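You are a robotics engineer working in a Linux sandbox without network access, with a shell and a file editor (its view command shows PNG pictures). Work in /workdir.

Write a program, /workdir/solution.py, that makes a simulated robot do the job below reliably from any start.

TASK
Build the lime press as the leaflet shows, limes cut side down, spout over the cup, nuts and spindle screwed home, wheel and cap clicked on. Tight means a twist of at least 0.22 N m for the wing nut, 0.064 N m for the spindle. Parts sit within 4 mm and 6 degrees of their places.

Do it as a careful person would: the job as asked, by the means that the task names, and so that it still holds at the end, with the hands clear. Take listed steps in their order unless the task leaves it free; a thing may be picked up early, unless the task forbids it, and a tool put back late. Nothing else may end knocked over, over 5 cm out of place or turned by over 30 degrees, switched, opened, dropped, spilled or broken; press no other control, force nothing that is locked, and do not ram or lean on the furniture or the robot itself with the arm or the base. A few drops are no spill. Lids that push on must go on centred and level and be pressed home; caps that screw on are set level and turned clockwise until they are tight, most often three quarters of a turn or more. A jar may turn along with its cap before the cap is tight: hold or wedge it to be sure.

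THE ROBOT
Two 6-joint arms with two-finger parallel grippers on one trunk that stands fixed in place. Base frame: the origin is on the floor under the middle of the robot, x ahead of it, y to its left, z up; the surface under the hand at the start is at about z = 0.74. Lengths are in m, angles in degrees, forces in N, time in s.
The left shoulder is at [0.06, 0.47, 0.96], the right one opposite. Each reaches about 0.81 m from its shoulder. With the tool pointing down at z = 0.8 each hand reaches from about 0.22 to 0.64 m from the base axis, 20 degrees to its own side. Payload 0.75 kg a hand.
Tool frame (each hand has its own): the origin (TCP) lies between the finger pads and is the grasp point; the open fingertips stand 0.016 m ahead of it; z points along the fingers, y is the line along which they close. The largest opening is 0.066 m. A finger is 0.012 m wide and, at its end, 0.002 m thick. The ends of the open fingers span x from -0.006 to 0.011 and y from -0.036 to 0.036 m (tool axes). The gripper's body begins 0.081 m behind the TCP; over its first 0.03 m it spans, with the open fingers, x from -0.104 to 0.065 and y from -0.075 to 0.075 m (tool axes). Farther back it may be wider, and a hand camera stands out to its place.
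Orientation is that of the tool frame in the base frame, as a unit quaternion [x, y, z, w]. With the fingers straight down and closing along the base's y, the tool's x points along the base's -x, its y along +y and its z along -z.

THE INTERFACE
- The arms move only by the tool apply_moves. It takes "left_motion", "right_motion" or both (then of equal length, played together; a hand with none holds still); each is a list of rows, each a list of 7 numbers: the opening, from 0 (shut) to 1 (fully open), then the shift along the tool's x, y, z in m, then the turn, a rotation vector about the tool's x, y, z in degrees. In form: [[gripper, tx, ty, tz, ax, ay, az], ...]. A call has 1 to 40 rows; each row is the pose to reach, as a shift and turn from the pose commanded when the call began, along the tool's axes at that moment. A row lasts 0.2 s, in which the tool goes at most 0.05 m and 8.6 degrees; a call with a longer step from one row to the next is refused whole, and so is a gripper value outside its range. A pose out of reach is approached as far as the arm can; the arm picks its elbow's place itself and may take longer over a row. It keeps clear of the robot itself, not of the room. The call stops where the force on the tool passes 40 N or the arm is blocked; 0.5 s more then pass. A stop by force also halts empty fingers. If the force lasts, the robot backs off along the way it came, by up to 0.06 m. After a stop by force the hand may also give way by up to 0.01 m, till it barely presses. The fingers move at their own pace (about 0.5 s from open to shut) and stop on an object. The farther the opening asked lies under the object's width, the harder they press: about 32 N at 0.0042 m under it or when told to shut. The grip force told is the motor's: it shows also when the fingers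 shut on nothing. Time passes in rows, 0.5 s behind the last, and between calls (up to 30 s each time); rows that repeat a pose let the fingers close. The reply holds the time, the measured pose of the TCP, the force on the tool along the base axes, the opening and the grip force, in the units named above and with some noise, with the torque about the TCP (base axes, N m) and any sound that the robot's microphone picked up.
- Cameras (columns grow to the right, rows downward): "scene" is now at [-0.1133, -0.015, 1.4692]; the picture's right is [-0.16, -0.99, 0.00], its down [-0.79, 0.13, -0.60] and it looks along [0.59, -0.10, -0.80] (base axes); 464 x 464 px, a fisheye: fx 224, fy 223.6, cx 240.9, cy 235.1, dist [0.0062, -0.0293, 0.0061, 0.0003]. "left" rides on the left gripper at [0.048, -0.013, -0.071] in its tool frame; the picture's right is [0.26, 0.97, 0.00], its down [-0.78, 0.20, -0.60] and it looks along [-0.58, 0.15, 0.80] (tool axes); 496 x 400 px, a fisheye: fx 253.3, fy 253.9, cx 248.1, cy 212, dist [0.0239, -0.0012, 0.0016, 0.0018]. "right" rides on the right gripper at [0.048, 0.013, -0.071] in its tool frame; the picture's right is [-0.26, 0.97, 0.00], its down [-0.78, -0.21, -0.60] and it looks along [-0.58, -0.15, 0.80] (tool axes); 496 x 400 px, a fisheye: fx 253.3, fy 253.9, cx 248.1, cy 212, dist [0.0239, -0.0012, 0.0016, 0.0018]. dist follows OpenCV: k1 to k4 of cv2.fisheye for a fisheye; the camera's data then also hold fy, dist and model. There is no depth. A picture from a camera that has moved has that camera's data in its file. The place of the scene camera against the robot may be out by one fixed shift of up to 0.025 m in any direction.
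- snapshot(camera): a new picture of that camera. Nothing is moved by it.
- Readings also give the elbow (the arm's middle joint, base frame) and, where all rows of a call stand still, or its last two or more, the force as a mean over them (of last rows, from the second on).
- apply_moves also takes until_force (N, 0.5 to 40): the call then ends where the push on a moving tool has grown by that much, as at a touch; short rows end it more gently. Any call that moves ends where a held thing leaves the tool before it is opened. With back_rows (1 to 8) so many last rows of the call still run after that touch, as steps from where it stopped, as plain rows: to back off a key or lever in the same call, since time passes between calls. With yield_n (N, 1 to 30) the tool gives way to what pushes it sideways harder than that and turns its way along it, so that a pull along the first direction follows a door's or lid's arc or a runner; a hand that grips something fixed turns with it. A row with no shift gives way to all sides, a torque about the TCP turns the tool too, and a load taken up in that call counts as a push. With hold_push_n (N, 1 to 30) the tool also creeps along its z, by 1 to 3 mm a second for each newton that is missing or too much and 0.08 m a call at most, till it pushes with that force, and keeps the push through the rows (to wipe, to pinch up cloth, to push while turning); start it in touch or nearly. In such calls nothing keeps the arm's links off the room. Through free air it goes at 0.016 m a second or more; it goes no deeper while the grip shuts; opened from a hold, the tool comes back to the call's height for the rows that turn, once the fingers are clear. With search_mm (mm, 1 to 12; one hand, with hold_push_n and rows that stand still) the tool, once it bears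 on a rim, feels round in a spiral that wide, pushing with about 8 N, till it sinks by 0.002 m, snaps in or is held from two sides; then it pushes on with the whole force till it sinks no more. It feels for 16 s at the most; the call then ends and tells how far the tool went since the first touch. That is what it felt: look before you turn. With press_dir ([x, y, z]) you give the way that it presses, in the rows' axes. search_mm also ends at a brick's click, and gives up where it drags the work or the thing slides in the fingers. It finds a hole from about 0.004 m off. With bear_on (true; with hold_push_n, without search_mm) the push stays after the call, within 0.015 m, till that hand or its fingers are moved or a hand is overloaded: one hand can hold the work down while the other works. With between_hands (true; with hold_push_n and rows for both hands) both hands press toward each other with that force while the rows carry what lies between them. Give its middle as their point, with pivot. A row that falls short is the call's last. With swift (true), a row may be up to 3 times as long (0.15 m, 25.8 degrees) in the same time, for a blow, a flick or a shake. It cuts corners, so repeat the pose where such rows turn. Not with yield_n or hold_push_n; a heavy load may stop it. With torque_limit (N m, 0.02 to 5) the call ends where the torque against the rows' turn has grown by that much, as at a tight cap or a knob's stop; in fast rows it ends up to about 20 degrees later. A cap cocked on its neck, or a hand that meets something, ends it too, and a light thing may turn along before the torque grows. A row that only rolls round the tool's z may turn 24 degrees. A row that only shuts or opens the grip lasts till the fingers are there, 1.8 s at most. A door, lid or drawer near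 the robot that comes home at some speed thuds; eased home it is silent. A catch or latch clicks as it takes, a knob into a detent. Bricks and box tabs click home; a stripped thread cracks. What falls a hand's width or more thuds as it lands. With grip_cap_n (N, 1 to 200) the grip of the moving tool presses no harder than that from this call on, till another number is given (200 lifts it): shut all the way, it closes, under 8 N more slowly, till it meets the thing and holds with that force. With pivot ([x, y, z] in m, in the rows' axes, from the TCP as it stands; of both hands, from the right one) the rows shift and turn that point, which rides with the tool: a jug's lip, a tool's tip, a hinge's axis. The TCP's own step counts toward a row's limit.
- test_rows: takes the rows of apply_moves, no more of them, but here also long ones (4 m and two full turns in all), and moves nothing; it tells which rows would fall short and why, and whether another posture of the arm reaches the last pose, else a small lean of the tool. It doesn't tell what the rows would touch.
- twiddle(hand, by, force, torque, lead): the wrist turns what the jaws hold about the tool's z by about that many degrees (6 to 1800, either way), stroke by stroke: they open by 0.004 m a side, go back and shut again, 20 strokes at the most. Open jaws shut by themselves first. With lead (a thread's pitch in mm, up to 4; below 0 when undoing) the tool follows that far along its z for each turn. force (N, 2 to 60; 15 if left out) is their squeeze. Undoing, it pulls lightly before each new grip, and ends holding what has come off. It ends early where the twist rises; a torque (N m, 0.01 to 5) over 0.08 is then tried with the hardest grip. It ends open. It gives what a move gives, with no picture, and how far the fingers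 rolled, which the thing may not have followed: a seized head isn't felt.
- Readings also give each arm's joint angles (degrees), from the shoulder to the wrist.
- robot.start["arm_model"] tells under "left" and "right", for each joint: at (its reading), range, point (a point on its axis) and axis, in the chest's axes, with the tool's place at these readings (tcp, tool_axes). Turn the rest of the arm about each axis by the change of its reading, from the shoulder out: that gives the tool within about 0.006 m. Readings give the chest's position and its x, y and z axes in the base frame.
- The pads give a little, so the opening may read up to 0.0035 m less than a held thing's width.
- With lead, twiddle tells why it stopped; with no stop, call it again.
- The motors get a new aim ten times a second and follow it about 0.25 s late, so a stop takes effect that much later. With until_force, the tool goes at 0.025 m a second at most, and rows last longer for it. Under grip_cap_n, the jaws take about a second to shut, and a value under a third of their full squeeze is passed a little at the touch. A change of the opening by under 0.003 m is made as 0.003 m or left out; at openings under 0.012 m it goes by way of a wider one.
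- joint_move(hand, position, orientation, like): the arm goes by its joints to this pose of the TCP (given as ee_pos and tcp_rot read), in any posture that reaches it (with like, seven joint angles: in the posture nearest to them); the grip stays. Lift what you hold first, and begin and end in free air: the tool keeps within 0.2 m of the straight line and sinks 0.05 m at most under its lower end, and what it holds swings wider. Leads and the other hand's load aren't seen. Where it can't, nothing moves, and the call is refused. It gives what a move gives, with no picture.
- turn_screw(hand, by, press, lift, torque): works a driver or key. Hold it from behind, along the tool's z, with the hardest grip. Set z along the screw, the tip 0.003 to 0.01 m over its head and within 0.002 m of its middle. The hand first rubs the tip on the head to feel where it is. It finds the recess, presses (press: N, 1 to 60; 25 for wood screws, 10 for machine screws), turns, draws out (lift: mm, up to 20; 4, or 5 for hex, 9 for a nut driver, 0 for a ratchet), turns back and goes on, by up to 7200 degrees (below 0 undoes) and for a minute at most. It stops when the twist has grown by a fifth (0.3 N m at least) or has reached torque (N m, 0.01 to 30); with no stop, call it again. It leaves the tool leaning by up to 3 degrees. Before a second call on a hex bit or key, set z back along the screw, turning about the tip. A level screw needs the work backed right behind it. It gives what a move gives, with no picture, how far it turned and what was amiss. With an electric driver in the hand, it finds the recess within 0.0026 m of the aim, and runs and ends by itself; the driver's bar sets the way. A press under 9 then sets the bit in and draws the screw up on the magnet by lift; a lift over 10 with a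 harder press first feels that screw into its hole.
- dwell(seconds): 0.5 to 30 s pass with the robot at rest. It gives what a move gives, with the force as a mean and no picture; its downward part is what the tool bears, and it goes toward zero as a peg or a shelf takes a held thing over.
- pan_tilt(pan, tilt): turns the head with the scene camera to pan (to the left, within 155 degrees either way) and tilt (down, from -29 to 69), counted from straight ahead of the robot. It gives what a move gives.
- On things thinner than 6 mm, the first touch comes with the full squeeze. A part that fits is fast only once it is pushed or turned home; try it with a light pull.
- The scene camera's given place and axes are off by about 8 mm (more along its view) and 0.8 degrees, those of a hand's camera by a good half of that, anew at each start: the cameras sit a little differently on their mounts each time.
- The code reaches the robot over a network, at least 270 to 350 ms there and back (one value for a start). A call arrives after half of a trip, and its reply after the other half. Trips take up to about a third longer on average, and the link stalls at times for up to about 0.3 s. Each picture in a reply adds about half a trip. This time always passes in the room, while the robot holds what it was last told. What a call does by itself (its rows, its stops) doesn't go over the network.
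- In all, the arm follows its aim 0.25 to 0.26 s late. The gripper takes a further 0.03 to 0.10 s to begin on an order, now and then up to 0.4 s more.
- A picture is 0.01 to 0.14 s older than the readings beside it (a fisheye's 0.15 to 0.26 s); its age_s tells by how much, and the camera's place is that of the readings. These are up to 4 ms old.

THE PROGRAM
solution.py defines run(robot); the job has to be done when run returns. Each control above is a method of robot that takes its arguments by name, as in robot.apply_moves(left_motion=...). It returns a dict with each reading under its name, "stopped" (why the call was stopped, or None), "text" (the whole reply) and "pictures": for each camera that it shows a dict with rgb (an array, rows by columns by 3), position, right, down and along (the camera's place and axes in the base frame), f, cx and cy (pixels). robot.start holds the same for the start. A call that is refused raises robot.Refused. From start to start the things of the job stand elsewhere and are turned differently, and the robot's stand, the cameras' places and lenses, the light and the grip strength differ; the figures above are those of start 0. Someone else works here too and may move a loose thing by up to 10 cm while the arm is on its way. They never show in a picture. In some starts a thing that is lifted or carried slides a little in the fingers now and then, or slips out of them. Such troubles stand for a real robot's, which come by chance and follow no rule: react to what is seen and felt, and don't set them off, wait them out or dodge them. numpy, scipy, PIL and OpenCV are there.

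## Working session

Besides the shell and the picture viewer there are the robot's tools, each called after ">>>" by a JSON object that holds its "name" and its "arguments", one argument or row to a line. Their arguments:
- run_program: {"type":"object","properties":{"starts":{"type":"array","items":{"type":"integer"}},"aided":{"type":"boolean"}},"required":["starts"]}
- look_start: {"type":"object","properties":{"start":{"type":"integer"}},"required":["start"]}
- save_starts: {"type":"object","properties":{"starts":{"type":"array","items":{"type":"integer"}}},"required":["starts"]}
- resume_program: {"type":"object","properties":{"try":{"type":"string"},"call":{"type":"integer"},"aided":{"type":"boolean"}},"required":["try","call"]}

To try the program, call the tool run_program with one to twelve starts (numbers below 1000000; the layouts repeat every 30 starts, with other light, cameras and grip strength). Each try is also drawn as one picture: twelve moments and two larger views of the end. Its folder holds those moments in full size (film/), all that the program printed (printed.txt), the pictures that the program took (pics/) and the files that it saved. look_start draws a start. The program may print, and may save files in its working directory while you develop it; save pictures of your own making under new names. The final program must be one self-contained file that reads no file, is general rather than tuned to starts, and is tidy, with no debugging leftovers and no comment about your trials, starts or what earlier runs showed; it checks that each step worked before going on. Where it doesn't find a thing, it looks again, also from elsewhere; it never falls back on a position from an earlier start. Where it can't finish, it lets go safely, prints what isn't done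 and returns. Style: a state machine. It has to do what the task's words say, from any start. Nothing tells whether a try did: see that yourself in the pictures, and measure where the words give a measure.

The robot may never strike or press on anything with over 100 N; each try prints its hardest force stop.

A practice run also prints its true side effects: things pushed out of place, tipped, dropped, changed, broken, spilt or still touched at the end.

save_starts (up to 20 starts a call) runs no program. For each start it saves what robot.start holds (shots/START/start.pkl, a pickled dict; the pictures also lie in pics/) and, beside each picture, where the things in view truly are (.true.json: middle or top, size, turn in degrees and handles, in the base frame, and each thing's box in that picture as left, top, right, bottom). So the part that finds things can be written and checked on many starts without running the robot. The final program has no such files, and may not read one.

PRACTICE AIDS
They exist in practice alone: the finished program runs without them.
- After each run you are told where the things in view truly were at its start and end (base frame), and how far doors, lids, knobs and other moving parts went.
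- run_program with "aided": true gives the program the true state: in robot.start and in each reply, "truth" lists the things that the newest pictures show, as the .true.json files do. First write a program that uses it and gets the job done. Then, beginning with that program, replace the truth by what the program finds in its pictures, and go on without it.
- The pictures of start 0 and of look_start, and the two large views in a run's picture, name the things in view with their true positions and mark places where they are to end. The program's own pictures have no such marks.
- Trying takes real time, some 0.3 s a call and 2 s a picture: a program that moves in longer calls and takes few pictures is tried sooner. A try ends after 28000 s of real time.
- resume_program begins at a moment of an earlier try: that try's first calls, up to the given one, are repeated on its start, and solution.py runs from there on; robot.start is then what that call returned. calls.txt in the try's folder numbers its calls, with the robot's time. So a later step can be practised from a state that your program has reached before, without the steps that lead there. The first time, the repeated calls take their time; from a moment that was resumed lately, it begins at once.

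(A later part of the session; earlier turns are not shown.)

View /workdir/tmp/b.png

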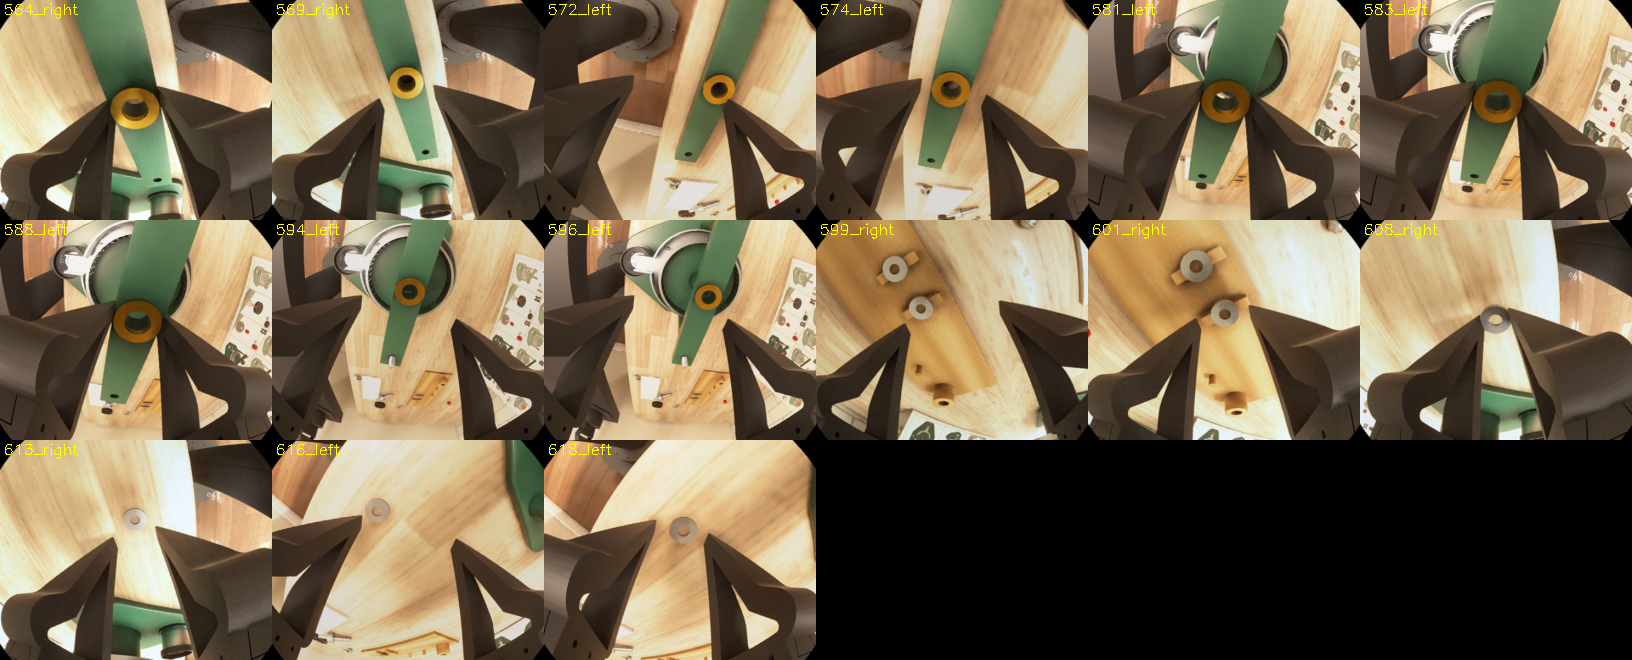

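View /workdir/tmp/a.png

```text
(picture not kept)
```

```bash
cd /workdir && cat src/16_parts.py; sed -n '/^class Kind/,/^class Thing/p' src/15_shapes.py; cat src/50_find.py
```

```text
# ---------------------------------------------------------------- the parts, in mm, each as it stands when built in

POST_SPAN, CUP_AHEAD = 93.8, 111.5
WING = [(8.0, 1.5), (17.9, 8.2), (19.6, 16.9), (15.7, 23.0), (11.1, 21.0), (8.0, 12.0)]
FLAT = np.array([[0, 0, 1.0], [1, 0, 0], [0, 1, 0]])

BASE_OUTLINE = [(-65.6, -112.4), (35, -112.4), (149.6, -39.4), (149.6, 39.4), (35, 112.4), (-65.6, 112.4)]
DOME = [(22.4 * abs(np.cos(a)) ** 0.92, 25.6 * np.sin(a) ** 0.92) for a in np.linspace(0, np.pi / 2, 12)]
SPOUT = [block((75, 103), ys, zs) for ys, zs in (((-13.7, 13.7), (7, 10)), ((-13.7, -11.6), (10, 23)),
                                                 ((11.6, 13.7), (10, 23)))]
STUDS = [lathe([(2.4, 10), (2.4, 15.5), (0, 15.5)], turn(Z, yaw * DEG) @ (63.3, 0, 0)) for yaw in range(30, 360, 60)]


class Kind(Shape):
    """A kind of thing: its colour, the height of its plainest outline, the sweep of turns in which it looks
    different when upright, and the tilts at which it may also lie, as it comes or after a fall."""

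    def __init__(self, colour, level, sweep, *lofts, rests=(), falls=(), spacing=2.5):
        super().__init__(*lofts, spacing=spacing * MM)
        self.colour, self.level, self.sweep, self.small = colour, level * MM, sweep * DEG, self.radius < 0.05
        self.rests, self.falls = ([turn(Y, tilt * DEG) for tilt in tilts] for tilts in ((0, *rests), falls))
        self.fallen = False

    def reckon_with_falls(self):
        self.rests, self.falls, self.fallen = self.rests + self.falls, [], True

    def resting(self, axes, place, support=TABLE):
        """The frame with these axes that lies on a level support, its middle over a place."""
        middle = axes @ self.middle
        return pose((*(place[:2] - middle[:2]), support - (self.corners @ axes[2]).min()), axes)


KINDS = {
    "base": Kind("green", 16, 360, slab(rounded(BASE_OUTLINE, 25), 5, 12.3),
                 lathe([(0, 15), (46.8, 15), (46.8, 72), (41, 72), (41, 66), (0, 66)]),
                 tube(24.5, 29, 15, 19, (CUP_AHEAD, 0, 0)), block((0, 5), (0, 5), (0, 5)),
                 *[lathe([(0, 15), (8.65, 15), (8.65, 112), (3.75, 112), (3.75, 195), (0, 195)], (0, y, 0))
                   for y in (-POST_SPAN, POST_SPAN)], spacing=3),
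    "leaflet": Kind("paper", 8, 70, slab([(0, 0), (195, 0), (135, 265), (1, 4)], -210, 210, turn(X, np.pi / 2)),
                    spacing=5),
    "rack": Kind("wood", 8, 360, block((-55, 55), (-140, 140), (0, 8)), tube(7.5, 15.5, 8, 40, (24, 110, 0)),
                 *[lathe([(0, 8), (3.2, 8), (3.2, 22), (0, 22)], (25, y, 0)) for y in (0, 50)],
                 *[block((-46, -6), (y - 4, y + 4), (8, 16)) for y in (-18, -60)], spacing=3),
    "board": Kind("white", 8, 180, block((-38, 38), (-95, 95), (0, 8)), spacing=3),
    "pan": Kind("steel", 28, 0, lathe([(0, 0), (40, 0), (40, 7), (75.8, 7), (75.8, 9.8), (0, 9.8)]),
                open_tube(73.1, 75.8, 9.8, 28, 9.1), *SPOUT, *STUDS, spacing=3),
    "ring": Kind("steel", 50, 0, tube(55.8, 59.2, 0, 50), spacing=3),
    "plate": Kind("green", 4, 0, lathe([(0, 0), (53.6, 0), (53.6, 5.5), (15.7, 5.8), (11.8, 12), (11.3, 39), (0, 39)])),
    "sieve": Kind("brass", 4, 0, lathe([(0, 0), (53.8, 0), (53.8, 3.5), (5.5, 3.5), (5.5, 24), (0, 24)])),
    "crossbar": Kind("green", 16, 180, block((-15, 15), (-110, 110), (0, 16)), tube(7.6, 14.1, 16, 19.7),
                     *[tube(4.69, 4.7, 16, 16.01, (0, y, 0)) for y in (-POST_SPAN, POST_SPAN)]),
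    "lime": Kind("lime", 8, 0, lathe([(0, 0), *DOME]), spacing=2),
    "wheel": Kind("black", 16, 0, tube(20.9, 27.9, 1, 14.5), tube(5.4, 11, 0, 16), spacing=2),
    "strainer": Kind("black", 28, 0, lathe([(15, 0), (16, 0), (21, 11), (27.5, 11), (27.5, 23), (26, 23),
                                            (26, 12.3), (20.2, 12.3), (15, 0)]), spacing=2),
    "cup": Kind("steel", 40, 0, lathe([(0, 0), (22.8, 0), (25.8, 40), (24.8, 40), (21.8, 1.5), (0, 1.5)]),
                falls=[86, 180], spacing=2),
    "cap": Kind("red", 16, 0, lathe([(5.2, 0), (9, 0), (9, 13.5), (5, 18), (0, 18)]), falls=[90, 180], spacing=1),
    "sleeve": Kind("brass", 50, 0, tube(4.4, 8.9, 0, 50), rests=[90], spacing=1.5),
    "washer": Kind("steel", 16, 0, tube(4.4, 10.6, 0, 3), spacing=1),
    "spindle": Kind("steel", 16, 0, lathe([(0, 0), (3.6, 0), (6.9, 3.7), (6.9, 46), (13.8, 46), (13.8, 61.4),
                                           (4.8, 61.4), (4.8, 88), (0, 88)]), rests=[85], spacing=1.5),
    "nut": Kind("steel", 16, 180, tube(4.3, 8.45, 0, 11.3), slab(WING, -1.7, 1.7, FLAT),
                slab(WING, -1.7, 1.7, turn(Z, np.pi) @ FLAT), rests=[90], spacing=1),
}
COUNTS = {"lime": 3, "sleeve": 2, "washer": 2, "nut": 2}
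FIXTURES = ("leaflet", "rack", "board")
LYING_NUT = [turn(Y, tilt * DEG) @ turn(Z, roll * DEG) for tilt, roll in ((90, 0), (90, -19), (90, 19), (120, 0))]
SUPPORTS = {"rack": (8, 16), "board": (8,), "base": (15,)}


@dataclass(eq=False)
class Thing:
    name: str
    frame: np.ndarray
    score: float = 0.0
    seat: object = None

    @property
    def kind(self):
        return KINDS[self.name]

    @property
    def middle(self):
        return carry(self.frame, self.kind.middle)

    @property
    def points(self):
        return carry(self.frame, self.kind.points)


# ---------------------------------------------------------------- finding things

CELL = 1.5 * MM
WORK_AREA = np.array([[0.13, -0.68], [0.85, 0.76]])
SURE, DOUBTFUL = 0.28, 0.2
SEARCH_ORDER = [("base",), ("leaflet", "rack", "board"),
                ("pan", "ring", "plate", "sieve", "crossbar", "lime", "wheel", "strainer", "cup", "cap", "sleeve"),
                ("washer", "spindle", "nut")]


def free_sight(view, tall):
    """From 0 to 1, how far each pixel is from the fingers and from the given tall things."""
    mask = view.clear_mask.copy()
    for thing in tall:
        cover = np.zeros_like(mask)
        columns, rows = np.clip(view.pixels(thing.points), 0, np.array(mask.shape[::-1]) - 1).astype(int).T
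        cover[rows, columns] = 1
        cover = cv2.dilate(cover, np.ones((9, 9), np.uint8))
        mask[cv2.erode(cover, np.ones((5, 5), np.uint8)) > 0] = 0
    return np.minimum(cv2.distanceTransform(mask, cv2.DIST_L2, 3) / 10, 1) ** 2 + 1e-5 * view.clear_mask


class Chart:
    """The table as seen from above, put together from views, sharp at one height."""

    def __init__(self, views, area, tall, level):
        self.low, self.level = area[0], level
        xs, ys = (np.arange(low, high, CELL) for low, high in area.T)
        grid = np.stack(np.broadcast_arrays(xs[:, None], ys, TABLE + level), -1)
        coarse = cv2.resize(grid, None, fx=0.25, fy=0.25)
        total, most = np.full((*grid.shape[:2], 4), 1e-20, np.float32), 0
        for view in views:
            sight = view.eye - coarse
            weight = unit(sight)[..., 2] ** 10 / (length(sight) / 0.3) ** 6
            fine = cv2.resize(np.dstack([view.pixels(coarse), weight]).astype(np.float32), grid.shape[1::-1])
            most = most + fine[..., 2] * view.sample(view.clear_mask * 255, fine[..., :2])
            weight = fine[..., 2] * view.sample(free_sight(view, tall).astype(np.float32), fine[..., :2])
            total += view.sample(cv2.cvtColor(view.rgb, cv2.COLOR_RGB2RGBA), fine[..., :2]) * weight[..., None]
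        image = total[..., :3] / total[..., 3:] * 255
        self.tints, self.green = tints(image, 61), image[..., 1].astype(np.uint8)
        xx, xy, yy = cv2.split(edge_tensor(image))
        strength = np.hypot(xx - yy, 2 * xy) ** 0.5 + 1e-9
        self.edges = np.dstack([yy - xx, 2 * xy]) / (strength * (strength + 0.03))[..., None]
        blind = cv2.dilate((total[..., 3] < 1e-3 * most).astype(np.uint8), np.ones((3, 3), np.uint8)) > 0
        self.edges[blind] = 0
        clutter = cv2.GaussianBlur(length(self.edges), (0, 0), 3) - length(cv2.GaussianBlur(self.edges, (0, 0), 3))
        self.tints["steel"] = (0.3 * self.tints["steel"] * ~blind + 100 * above(clutter, 0.22, 0.3)).astype(np.uint8)

    def stencil(self, kind, axes, cell):
        """What edges and colour to expect of a thing with these axes, around its middle."""
        frame = kind.resting(axes, np.zeros(2), 0)
        eye = carry(inverse(frame), 20 * Z)
        points, steps = kind.outline(eye)
        heights = np.abs(carry(frame, points)[:, 2] - self.level)
        kept = heights < heights.min() + 12 * MM
        kept[kept] = ~kind.hides(eye, points[kept])
        points, steps = carry(frame, points[kept]), steps[kept] @ axes.T
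        body = carry(frame, kind.points)
        half = int(np.abs(body[:, :2]).max() / cell) + 5
        stencil = np.zeros((2 * half + 1, 2 * half + 1, 3), np.float32)
        doubled, share = 2 * bearing(steps), length(steps[:, :2]) / length(steps[:, :2]).sum()
        np.add.at(stencil, tuple(np.round(points[:, :2] / cell).astype(int).T + half),
                  np.column_stack([-np.cos(doubled), -np.sin(doubled), 0 * share]) * share[:, None])
        inside = np.zeros(stencil.shape[:2], np.uint8)
        inside[tuple(np.round(body[:, :2] / cell).astype(int).T + half)] = 1
        inside = cv2.morphologyEx(inside, cv2.MORPH_CLOSE, np.ones((3, 3), np.uint8))
        border = cv2.dilate(inside, np.ones((7, 7), np.uint8)) - inside
        stencil[..., 2] = 0.5 * (inside / inside.sum() - 0.8 * border / border.sum())
        return stencil

    def guesses(self, kind, rest):
        """Frames where the chart looks like a thing lying in one way, with their scores, the best first."""
        shrink = 3 if kind.radius > 0.12 else 2 if kind.radius > 0.04 else 1
        cell = CELL * shrink
        layers = np.dstack([self.edges, self.tints[kind.colour] / np.float32(100)])
        layers = cv2.GaussianBlur(layers, (0, 0), 0.8 * shrink)[::shrink, ::shrink].copy()
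        sweep = kind.sweep if rest[2, 2] > 0.99 else 2 * np.pi
        yaws = np.linspace(-sweep / 2, sweep / 2, int(sweep * kind.radius / cell / 3) + 1, endpoint=False)
        best, best_yaw = np.full(layers.shape[:2], -1, np.float32), np.zeros(layers.shape[:2])
        for yaw in yaws:
            stencil = self.stencil(kind, turn(Z, yaw) @ rest, cell)
            padded = cv2.copyMakeBorder(layers, *[len(stencil) // 2] * 4, cv2.BORDER_CONSTANT)
            score = cv2.matchTemplate(padded, stencil, cv2.TM_CCORR)
            best_yaw[score > best] = yaw
            best = np.maximum(best, score)
        peaks = np.argwhere((best == cv2.dilate(best, np.ones((11, 11), np.uint8))) & (best > 0.08))
        return [(best[i, j], kind.resting(turn(Z, best_yaw[i, j]) @ rest, self.low + np.array([i, j]) * cell))
                for i, j in peaks]


def best_views(views, thing, others, count=4):
    """The views that show a thing best: near, and with little of it hidden."""
    points = thing.points[::len(thing.kind.points) // 40 + 1]
    worth = np.array([view.shows(view.pixels(points)).mean() / length(view.eye - thing.middle) ** 2 for view in views])
    for index in np.argsort(-worth)[:2 * count]:
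        worth[index] *= 1 - hidden_by(others, views[index].eye, points).mean()
        worth[index] *= 1e3
    return [views[index] for index in np.argsort(-worth)[:count] if worth[index] > 0.1 * worth.max()]


def colour_agreement(thing, views, others):
    """The share of a thing's visible surface that has its colour."""
    stride = len(thing.kind.points) // 150 + 1
    points, normals = thing.points[::stride], thing.kind.normals[::stride] @ thing.frame[:3, :3].T
    found = [0.0]
    for view in views:
        seen = points[((unit(view.eye - points) * normals).sum(1) > 0.3) & view.shows(view.pixels(points))]
        seen = seen[~hidden_by([thing, *others], view.eye, seen)]
        if len(seen):
            found += list(view.sample(view.tints[thing.kind.colour], view.pixels(seen)[None])[0])
    return np.mean(found) / 100


def overlaps(thing, other):
    """Whether a thing's middle lies where another thing is."""
    if other.name in ("rack", "board") and thing.kind.small:
        return False
    if other.name == "base" and thing.kind.small and thing.kind.fallen:
        return length((other.points - thing.middle)[other.points[:, 2] > TABLE + 0.03, :2]).min() < 12 * MM
    if thing.name == "leaflet":
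        return thing.middle[0] < other.middle[0] and other.name == "base"
    gap = length((other.points - thing.middle)[:, :2]).min()
    half_width = np.ptp(other.kind.corners, axis=0)[:2].min() / 2
    return gap < 6 * MM or length(thing.middle[:2] - other.middle[:2]) < min(0.8 * half_width, 0.05)


def aim_spout(pan, views, others):
    """Turns a fitted pan about its axis to where the pictures show its spout; the whole pan's fit decides among
    the likeliest directions."""
    spout, frames = Shape(*SPOUT), pan.frame @ pose(axes=turn(Z, np.arange(0, 360, 3) * DEG))
    near, options = neighbours(pan, others), []
    probes = [Probe(spout, frame, views, near, 80) for frame in frames]
    scores = np.array([probe.strength(np.arange(-1.5, 2)).max(1).sum() / (len(probe.slope) + 30) if probe.scans else 0
                       for probe in probes])
    for _ in range(4):
        best = scores.argmax()
        frame, score = fit_pose(pan.kind, frames[best], views, freedom(1.5, 1, 0.5, 3), near)
        options.append((score + 0.3 * scores[best], frame))
        scores[(best + np.arange(-5, 6)) % len(scores)] = 0
    pan.frame = max(options, key=lambda option: option[0])[1]


def judge(thing, views, others, spread=None):
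    """Fits a thing to the views that show it best and tells how well its edges and colour agree."""
    near = [other for other in others if other is not thing
            and (other.name == "base" or length(other.middle - thing.middle) < 0.2)]
    good = best_views(views, thing, near)
    if spread is None:
        spread = freedom(6, 8, 14, 14) if thing.kind.small else freedom(8, 2, 1, 4)
    thing.frame, score = fit_pose(thing.kind, thing.frame, good, spread, near)
    return score * min(1.0, (0.3 if thing.kind.small else 0.7) + 4 * colour_agreement(thing, good, near))


def explore(thing, views, others):
    """Tries a small thing in every way that it may lie at its place, keeps the best and gives its score."""
    near = [other for other in others if other is not thing and length(other.middle - thing.middle) < 0.15]
    good, kind, options = best_views(views, thing, near, 3), thing.kind, []
    for rest in kind.rests:
        sweep = kind.sweep if rest[2, 2] > 0.99 else 2 * np.pi
        for yaw in np.arange(0, sweep + DEG, 20 * DEG):
            frame = kind.resting(turn(Z, yaw) @ rest, thing.middle, support_under(thing, others))
            probe = Probe(kind, frame, good, near, 70)
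            if len(probe.slope) > 12:
                step, merit = probe.best_move(freedom(0.45 * kind.radius / MM, 5, 10, 11), 3000)
                options.append((merit, Thing(thing.name, probe.moved(step))))
    rivals = [thing] + [option for _, option in sorted(options, key=lambda pair: -pair[0])[:4]]
    scores = [judge(rival, views, [other for other in others if other is not thing]) for rival in rivals]
    thing.frame = rivals[np.argmax(scores)].frame
    return max(scores)


def sightings(name, count, views, known, chart_at, edge):
    """Fitted things of a kind beside the known ones, with their scores."""
    kind, found = KINDS[name], []
    for rest in kind.rests:
        levels = [kind.level] if rest[2, 2] > 0.99 else [8 * MM, 18 * MM]
        guesses, tried = [guess for level in levels for guess in chart_at(level).guesses(kind, rest)], []
        for _, frame in sorted(guesses, key=lambda guess: -guess[0]):
            thing = Thing(name, frame)
            if any(length(thing.middle - spot) < 9 * MM for spot in tried) or any(overlaps(thing, o) for o in known):
                continue
            support = support_under(thing, known)
            if thing.middle[0] < edge - 5 * MM and support == TABLE and name not in FIXTURES:
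                continue
            tried.append(thing.middle)
            thing.frame = shifted(frame, Z * (support - TABLE))
            thing.score = judge(thing, views, known)
            found.append(thing)
            if len(tried) >= count + (2 if kind.radius > 0.1 else 5):
                break
    found.sort(key=lambda thing: -thing.score)
    if len(kind.rests) > 1:
        for thing in found[:count + 5]:
            sure = [other for other in found if other.score > SURE]
            if len(assign([name] * count, sure, known)) < count and not any(overlaps(thing, other) for other in sure):
                thing.score = explore(thing, views, known)
    return found


def assign(names, seen, known):
    """Shares the spots where something is seen out among the names, so that the scores add up highest."""
    spots = []
    for thing in sorted(seen, key=lambda thing: -thing.score):
        rivals = [spot[thing.name] for spot in spots if thing.name in spot]
        if thing.score > DOUBTFUL and not any(overlaps(thing, other) for other in known + rivals):
            spot = next((spot for spot in spots if length(thing.middle[:2] - spot["middle"])
                         < 0.6 * min(thing.kind.radius, spot["radius"])), None)
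            if spot is None:
                spots.append(spot := {"middle": thing.middle[:2], "radius": thing.kind.radius})
            spot.setdefault(thing.name, thing)
    table = np.array([[spot[name].score if name in spot else 0 for spot in spots] for name in names])
    rows, columns = linear_sum_assignment(table.reshape(len(names), len(spots)), maximize=True)
    return [spots[column][names[row]] for row, column in zip(rows, columns) if table[row, column] > 0]


def find(names, views, known, edge):
    """The things, one for each of the names if it is seen, that the views show beside the known ones and behind
    the table's edge."""
    area, found = np.array([[edge - 0.03, WORK_AREA[0, 1]], WORK_AREA[1]]), []
    flat = SUPPORTS if any(KINDS[name].fallen for name in names) else FIXTURES[1:]
    for group in SEARCH_ORDER:
        there = known + found
        chart_at = lru_cache(3)(partial(Chart, views, area, [thing for thing in there if thing.name not in flat]))
        seen = [thing for name in group if name in names
                for thing in sightings(name, names.count(name), views, there, chart_at, edge)]
        for thing in assign([name for name in names if name in group], seen, there):
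            if thing.name == "pan":
                aim_spout(thing, best_views(views, thing, there), there)
                judge(thing, views, there)
            found.append(thing)
    return found


def support_under(thing, known):
    """The height of the table, or of the fixture or base, under a thing's middle."""
    levels, around = [0], turn(Z, np.arange(4) * np.pi / 2) @ (3.5 * MM * X)
    for other in known if thing.kind.small else []:
        spot = carry(inverse(other.frame), thing.middle) * [1, 1, 0]
        levels += [level for level in SUPPORTS.get(other.name, ())
                   if other.kind.hides(spot + Z, spot + around + (level - 5) * MM * Z).any()]
    return TABLE + max(levels) * MM


def table_edge(views):
    """The x of the table's front edge, where the bright wood begins."""
    chart = Chart(views, np.array([[0.1, -0.3], [0.4, 0.4]]), [], 0)
    tone = np.log(chart.green + 20.0)
    bright = np.median(tone[-30:], 0)
    rise = np.median((tone[8:] - tone[:-8]) * (tone[8:] > bright - 0.3), 1)
    return 0.1 + CELL * (np.convolve(rise, np.ones(5), "same").argmax() + 4)
```

```bash
cd /workdir && grep -h "slipped\|isn't gripped" runs/04[0-9]_*/printed.txt | sort | uniq -c | sort -rn; grep -l "washer has slipped\|washer isn't gripped" runs/0[34][0-9]_*/printed.txt; sed -n 520,590p runs/049_start104/calls.txt | tr '\n' ';'
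```

```text
     31 pick: the nut isn't gripped
      6 put_down: the nut has slipped out of the fingers
      5 put_down: the washer has slipped out of the fingers
      4 turn_pan: the pan isn't gripped
      4 put_down: the sleeve has slipped out of the fingers
      4 pick: the nut has slipped out of the fingers
      4 insert: the spindle has slipped out of the fingers
      3 pick: the washer has slipped out of the fingers
      3 insert: the sieve has slipped out of the fingers
      2 put_down: the spindle has slipped out of the fingers
      2 put_down: the plate has slipped out of the fingers
      2 put_down: the crossbar has slipped out of the fingers
      2 pick: the spindle has slipped out of the fingers
      2 insert: the crossbar has slipped out of the fingers
      1 screw: the nut isn't gripped
      1 regrip: the spindle isn't gripped
      1 put_down: the pan has slipped out of the fingers
      1 pick: the washer isn't gripped
      1 pick: the sieve has slipped out of the fingers
      1 pick: the plate has slipped out of the fingers
      1 pick: the pan isn't gripped
      1 pick: the pan has slipped out of the fingers
      1 pick: the crossbar has slipped out of the fingers
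      1 pick: the cap isn't gripped
      1 insert: the washer has slipped out of the fingers
      1 insert: the sleeve has slipped out of the fingers
      1 insert: the ring has slipped out of the fingers
      1 insert: the plate has slipped out of the fingers
runs/042_start36/printed.txt
runs/043_start53/printed.txt
runs/043_start54/printed.txt
runs/046_start62/printed.txt
runs/048_start136/printed.txt
runs/048_start91/printed.txt
runs/049_start104/printed.txt
runs/049_start96/printed.txt
runs/049_start97/printed.txt
520 1219.6 s apply_moves;521 1226.9 s apply_moves;522 1227.2 s snapshot;523 1229.8 s apply_moves;524 1230.2 s snapshot;525 1231.8 s apply_moves;526 1233.9 s apply_moves;527 1235.7 s apply_moves;528 1237.2 s apply_moves;529 1238.9 s apply_moves;530 1244.7 s apply_moves;531 1245.1 s snapshot;532 1248.5 s apply_moves;533 1248.9 s snapshot;534 1250.8 s apply_moves;535 1252.3 s apply_moves;536 1253.7 s apply_moves;537 1255.7 s apply_moves;538 1256.1 s snapshot;539 1258.8 s apply_moves;540 1260.1 s apply_moves;541 1262.8 s apply_moves;542 1264.3 s apply_moves;543 1264.6 s snapshot;544 1267.5 s apply_moves;545 1267.9 s snapshot;546 1274.6 s apply_moves;547 1280.6 s apply_moves;548 1281.0 s snapshot;549 1283.4 s apply_moves;550 1283.8 s snapshot;551 1285.6 s apply_moves;552 1287.0 s apply_moves;553 1289.3 s apply_moves;554 1290.8 s apply_moves;555 1292.5 s apply_moves;556 1298.6 s apply_moves;557 1298.9 s snapshot;558 1301.3 s apply_moves;559 1303.6 s apply_moves;560 1305.1 s apply_moves;561 1307.6 s apply_moves;562 1308.0 s snapshot;563 1316.1 s apply_moves;564 1322.9 s apply_moves;565 1323.2 s snapshot;566 1325.7 s apply_moves;567 1326.1 s snapshot;568 1327.9 s apply_moves;569 1329.3 s apply_moves;570 1331.2 s apply_moves;571 1332.7 s apply_moves;572 1334.5 s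 apply_moves;573 1336.0 s apply_moves;574 1337.8 s apply_moves;575 1344.9 s apply_moves;576 1350.8 s apply_moves;577 1351.1 s snapshot;578 1357.5 s apply_moves;579 1363.5 s apply_moves;580 1363.8 s snapshot;581 1371.2 s apply_moves;582 1377.9 s apply_moves;583 1378.3 s snapshot;584 1383.8 s apply_moves;585 1384.2 s snapshot;586 1390.2 s apply_moves;587 1390.6 s snapshot;588 1397.2 s apply_moves;589 1402.1 s apply_moves;590 1402.5 s snapshot;
```

```bash
cd /workdir && for r in runs/04[678]_*; do awk -v r=$r '/STATE pick left washer/{f=1;n=0} f&&/TOUCH/{t=$0} f&&/open 0.0/{print r; print t; print; f=0}' $r/trace.txt; done | cut -c1-150 | head -90
```

```text
runs/046_start61
625 1450s/1282    l 3 TOUCH [270.5 -12.1 755.6] err [-0.4  0.6 -1.7] [ 0.  -0.1  0. ] F [-3.9  8.6  2.5] op35.6  
626 1451s/1283    l open 0.0 -> 18.5 sq33 moved [-0.6  0.   0.6] 
runs/046_start61
667 1540s/1340    l 3 TOUCH [271.5 -11.7 755.2] err [-1.8 -0.4 -1.8] [ 0.3 -0.4  0.1] F [-1.7  5.5  2.3] op35.1  
668 1542s/1341    l open 0.0 -> 19.2 sq32 moved [-0.7  0.2  0.3] 
runs/046_start62
589 1432s/1254    l 2 TOUCH [322.5  -4.7 756.6] err [-1.5 -0.3 -1. ] [ 0.1 -0.4 -0.1] F [-3.1  2.8  2.8] op35.6  
590 1433s/1255    l open 0.0 -> 19.2 sq33 moved [-0.1  0.   0.2] 
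runs/046_start62
636 1549s/1330    l 2 TOUCH [320.9  -0.4 755.7] err [ 1.2  0.1 -0.9] [0.1 0.3 0.1] F [-0.9  3.2  7.8] op35.0  
637 1551s/1330    l open 0.0 -> 19.8 sq32 moved [-0.7 -0.9  0. ] 
runs/046_start64
695 1746s/1418    l 3 TOUCH [318.6   0.9 756.5] err [ 1.   0.5 -1.4] [ 0.1  0.1 -0.1] F [ 1.  -1.8  3.4] op34.8  
696 1747s/1418    l open 0.0 -> 19.7 sq33 moved [0.2 0.  0.4] 
runs/046_start64
741 1844s/1476    l 3 TOUCH [319.1   0.3 756.6] err [ 0.3 -0.1 -0.3] [-0.   0.1  0.3] F [ 1.4 -4.5 10.2] op35.6  
742 1846s/1476    l open 0.0 -> 18.6 sq34 moved [ 0.1 -2.6 -0. ] 
runs/046_start65
655 1576s/1374    l 3 TOUCH [276.5  -9.3 757.2] err [-0.1  0.5 -0.7] [ 0.   0.  -0.2] F [-3.8  8.1  3.4] op35.7  
656 1578s/1375    l open 0.0 -> 19.7 sq33 moved [-1.3 -0.7  0.1] 
runs/046_start65
699 1672s/1440    l 3 TOUCH [275.3  -9.4 756.8] err [-1.3 -0.4 -1.1] [ 0.1  0.  -0. ] F [-4.3  9.1  1.7] op35.7  
700 1674s/1440    l open 0.0 -> 19.4 sq33 moved [-1.2 -0.8  0.1] 
runs/046_start66
606 1368s/1254    l 4 TOUCH [327.   -3.8 754.8] err [ 0.1 -0.2 -0.9] [ 0.   0.3 -0.1] F [-1.7  3.4  6.3] op34.7  
607 1370s/1255    l open 0.0 -> 18.4 sq33 moved [-0.   2.7 -0. ] 
runs/046_start66
650 1461s/1313    l 3 TOUCH [327.5  -2.4 754.9] err [-0.6 -0.2 -0.9] [0.1 0.1 0. ] F [-0.7  3.4  5.2] op35.7  
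651 1462s/1313    l open 0.0 -> 18.4 sq33 moved [0.1 0.  0.1] 
runs/046_start67
550 1340s/1205    l 2 TOUCH [304.7  -1.  757.6] err [-2.5  0.4 -1.4] [-0.1 -0.2 -0.2] F [-4.2  8.6  1.6] op35.7  
551 1342s/1205    l open 0.0 -> 18.3 sq31 moved [-0.5  0.2  0.1] 
runs/046_start67
595 1437s/1267    l 1 TOUCH [304.6   0.3 757.3] err [ 0.1 -0.1 -0.6] [0.1 0.1 0.1] F [-6.  10.5  6.6] op35.0  
596 1439s/1268    l open 0.0 -> 18.6 sq31 moved [-0.4 -3.   0.1] 
runs/046_start69
633 1507s/1298    l 3 TOUCH [304.4   2.1 755.7] err [-1.1  0.9 -1.3] [ 0.  -0.3 -0.1] F [ 0.8 -2.8  3.8] op35.7  
634 1508s/1298    l open 0.0 -> 19.4 sq33 moved [ 0.  -1.8  0.6] 
runs/046_start69
679 1604s/1358    l 3 TOUCH [303.7   2.6 756.4] err [ 0.2 -0.6 -0.2] [0.  0.1 0.2] F [-4.7 10.1  3.4] op35.4  
680 1606s/1359    l open 0.0 -> 18.7 sq33 moved [-1.5 -0.5 -0. ] 
runs/046_start70
574 1320s/1188    l 3 TOUCH [311.6 -27.4 755.1] err [-1.1 -0.8 -1.3] [ 0.1 -0.2  0.1] F [0.5 0.  6.7] op35.7  
575 1321s/1189    l open 0.0 -> 19.5 sq33 moved [-0.4  5.5 -0. ] 
runs/046_start70
619 1415s/1255    l 2 TOUCH [311.8 -27.4 755.1] err [-1.9  0.4 -1.2] [-0.2 -0.2 -0.7] F [-4.7 12.   6.2] op35.0  
620 1416s/1256    l open 0.0 -> 19.8 sq33 moved [-0.8  2.9  0.1] 
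runs/046_start71
557 1284s/1189    l 2 TOUCH [278.2   6.5 756.5] err [ 0.4  0.3 -0.6] [-0.   0.2 -0. ] F [0.1 0.5 6.7] op35.4  
558 1285s/1190    l open 0.0 -> 19.5 sq33 moved [-0.  -2.   0.3] 
runs/046_start71
601 1378s/1252    l 3 TOUCH [279.    8.3 756.8] err [-0.4 -0.1 -0.3] [0.  0.1 0.2] F [-4.9 10.6  5. ] op35.1  
602 1380s/1253    l open 0.0 -> 19.8 sq33 moved [-1.2 -0.2  0.2] 
runs/046_start72
672 1602s/1372    l 2 TOUCH [275.8 -38.2 758.1] err [-0.7  0.8 -1.9] [ 0.1 -0.  -0.1] F [-0.9  3.   3. ] op35.5  
673 1603s/1373    l open 0.0 -> 18.5 sq32 moved [ 0.3 -1.8  0.3] 
runs/046_start72
716 1696s/1436    l 3 TOUCH [276.1 -37.  758.1] err [-0.   0.3 -1.7] [ 0.1 -0.2 -0.1] F [ 0.1 -0.8  9.1] op35.5  
717 1698s/1436    l open 0.0 -> 18.5 sq32 moved [-0.  -4.2  0.2] 
runs/046_start74
593 1387s/1188    l 3 TOUCH [316.7  -7.2 755.8] err [-1.7  0.5 -1.8] [-0.1 -0.5 -0. ] F [ 1.  -1.5  2.1] op35.6  
594 1388s/1189    l open 0.0 -> 18.6 sq33 moved [ 0.1 -1.8  0.4] 
runs/046_start74
635 1478s/1248    l 3 TOUCH [319.4  -4.1 756.1] err [ 0.9  0.9 -1.4] [-0.1  0.2  0.1] F [-5.3 10.4  5.5] op35.4  
636 1480s/1249    l open 0.0 -> 19.7 sq33 moved [-0.1 -4.   0.2] 
runs/047_start100
500 1146s/1090    l 2 TOUCH [293.2 -29.2 754.9] err [-0.7  0.8 -0.6] [-0.  -0.2  0. ] F [-3.9 10.1  2.9] op35.6  
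501 1147s/1090    l open 0.0 -> 19.6 sq33 moved [-0.8 -0.3  0.2] 
runs/047_start100
543 1236s/1141    l 2 TOUCH [294.1 -29.9 754.5] err [ 0.5  0.  -0.5] [ 0.2 -0.  -0.1] F [-2.6  5.5  5.9] op35.5  
544 1238s/1142    l open 0.0 -> 19.7 sq33 moved [-0.3  4.2  0.3] 
runs/047_start106
549 1328s/1229    l 3 TOUCH [312.5  35.7 755.3] err [-0.7 -0.1 -2.3] [-0.  -0.4 -0.1] F [-1.6  3.9  2.2] op35.5  
550 1329s/1229    l open 0.0 -> 18.5 sq33 moved [-0.1  0.   0.4] 
runs/047_start106
592 1421s/1280    l 2 TOUCH [311.8  37.  756.1] err [ 0.8 -0.9 -0.3] [0.  0.2 0.3] F [-0.7 -0.4 10.7] op35.8  
593 1422s/1280    l open 0.0 -> 19.4 sq32 moved [-2.6 -6.  -0.1] 
runs/047_start109
535 1262s/1176    l 2 TOUCH [270.    2.  756.2] err [-0.4  0.1 -0.1] [-0.  -0.2  0.1] F [-2.8  6.3  3.6] op35.5  
536 1264s/1177    l open 0.0 -> 19.1 sq33 moved [ 0.4 -0.4 -0. ] 
runs/047_start109
582 1357s/1226    l 2 TOUCH [271.6   2.4 756.1] err [ 0.6  0.2 -0.3] [-0.1  0.2  0.2] F [-5.6 13.3  4.9] op34.7  
583 1358s/1227    l open 0.0 -> 19.1 sq33 moved [-0.9 -1.6 -0. ] 
runs/047_start110
590 1444s/1250    l 3 TOUCH [367.4 -37.5 755.9] err [-1.7  0.2 -1.3] [ 0.  -0.2  0.1] F [-5.5  9.   1.9] op35.7  
591 1445s/1251    l open 0.0 -> 19.6 sq29 moved [-0.4  0.2  0.1] 
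runs/047_start110
634 1538s/1295    l 2 TOUCH [367.3 -37.8 755.6] err [-0.1  0.5 -1.6] [ 0.1  0.1 -0.1] F [0.1 1.9 8.7] op35.7  
635 1540s/1296    l open 0.0 -> 18.4 sq29 moved [-0.9  2.   0.2] 
```

```bash
cd /workdir && sed -n 1,60p src/10_arm.py && cat exp/full.py && cat ck.py | head -30
```

```text
# ---------------------------------------------------------------- arms

UPPER_ARM = np.array([0.05955, 0, 0.3])
FOREARM = 0.3
HAND = 0.1997
FULL_OPENING, FULL_SQUEEZE = 0.066, 200
JOINT_LOW = np.array([-120, -100, 22, -130, 6, -170]) * DEG
JOINT_HIGH = np.array([120, 71, 172, 130, 122, 170]) * DEG
WRIST_REACH = 0.585
BEARING, STIFFNESS = 9, 0.9 / MM
STICKING = np.array([0.12, 0.74, 0.37, 0.1, 0.19, 0.15]) * DEG
DROOP = np.array([(0, 0.1, 0, 0, 0.07, 0), (0, 0.165, 0.135, 1, 0.7, 0)]) * DEG


def chain(shoulder, q):
    """Elbow, wrist, joint axes and tool pose for joint angles q (..., 6)."""
    q = np.moveaxis(np.asarray(q), -1, 0)
    waist = turn(Z, q[0])
    elbow = shoulder + waist @ turn(Y, q[1]) @ UPPER_ARM
    fore = waist @ turn(Y, q[1] + q[2])
    wrist = elbow + FOREARM * fore[..., 2]
    rolled = fore @ turn(Z, q[3])
    tool = rolled @ turn(Y, q[4]) @ turn(Z, q[5])
    axes = np.stack([waist[..., 2], waist[..., 1], waist[..., 1],
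                     fore[..., 2], rolled[..., 1], tool[..., 2]], -2)
    return elbow, wrist, axes, pose(wrist + HAND * tool[..., 2], tool)


def joints_for(shoulder, tool):
    """Joint angles for tool poses, with the elbow up and the wrist bent down; NaN where they are out of reach."""
    wrist = tool[..., :3, 3] - HAND * tool[..., :3, 2] - shoulder
    upper, bend = length(UPPER_ARM), np.arctan2(UPPER_ARM[0], UPPER_ARM[2])
    cosine = (length(wrist) ** 2 - upper ** 2 - FOREARM ** 2) / (2 * upper * FOREARM)
    fold = np.arccos(np.where(np.abs(cosine) <= 1, cosine, np.nan))
    waist = bearing(wrist)
    lift = (np.arctan2(length(wrist[..., :2]), wrist[..., 2]) - bend
            - np.arctan2(FOREARM * np.sin(fold), upper + FOREARM * np.cos(fold)))
    m = np.swapaxes(turn(Z, waist) @ turn(Y, lift + fold + bend), -1, -2) @ tool[..., :3, :3]
    return np.stack([waist, lift, fold + bend, np.arctan2(m[..., 1, 2], m[..., 0, 2]),
                     np.arccos(np.clip(m[..., 2, 2], -1, 1)), np.arctan2(m[..., 2, 1], -m[..., 2, 0])], -1)


def joint_margin(q):
    """Angle left to the nearest joint limit, the stretched elbow or the straight wrist."""
    return np.nan_to_num(np.minimum(q - JOINT_LOW, JOINT_HIGH - q).min(-1), nan=-1)


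def jacobian(shoulder, q):
    elbow, wrist, axes, tool = chain(shoulder, q)
    pivots = np.array([shoulder, shoulder, elbow, wrist, wrist, wrist])
    return np.hstack([np.cross(axes, tool[:3, 3] - pivots), axes]).T


def weight_torques(shoulder, q):
    """Rough torque of the arm's own weight about each joint."""
    elbow, wrist, axes, tool = chain(shoulder, q)
    hand = wrist + 0.1 * tool[..., :3, 2]
    at_wrist = 6.0 * (hand - wrist)
def run(robot):
    job,state,cfg=begin(robot)
    def stop(job,state):
        return state.__name__==cfg.get('at','insert') and job.transfer.thing.name==cfg.get('until') or job.troubles>cfg.get('troubles',99) or job.robot.n>cfg.get('calls',1e9)
    drive(job,state,stop)
    import resource
    print('clock',job.arms[0].reply['clock'],'calls',job.robot.n,'cpu',round(time.process_time()),'real',round(time.time()-T0),'MB',resource.getrusage(resource.RUSAGE_SELF).ru_maxrss//1024)
"""load a checkpoint into a robot-less Job:  from ck import *; job=load('036',1074)"""
import pickle,dev,press as P,numpy as np,glob
from press import *
np.set_printoptions(precision=3,suppress=True,linewidth=200)
class R:
    Refused=Exception
    start=pickle.load(open('/workdir/shots/0/start.pkl','rb'))
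def load(run,n):
    job=Job(R());dev.CLASSES.update(Arm=Arm,Thing=Thing,Transfer=Transfer,Grasp=Grasp,View=View)
    class Un(pickle.Unpickler):
        def persistent_load(s,p): return job.robot if p=='robot' else SEATS[p[1]] if p[0]=='seat' else GRASPS[p[1]][p[2]%len(GRASPS[p[1]])]
    name,d=Un(open(f'{dev.rundir(run)}/ck_{n}.pkl','rb')).load();job.__dict__.update(d);job.state=name;[a.__dict__.setdefault("snags",[]) for a in job.arms]
    return job
def cks(run): return sorted(int(f.split('_')[-1][:-4]) for f in glob.glob(f'{dev.rundir(run)}/ck_*.pkl'))
```

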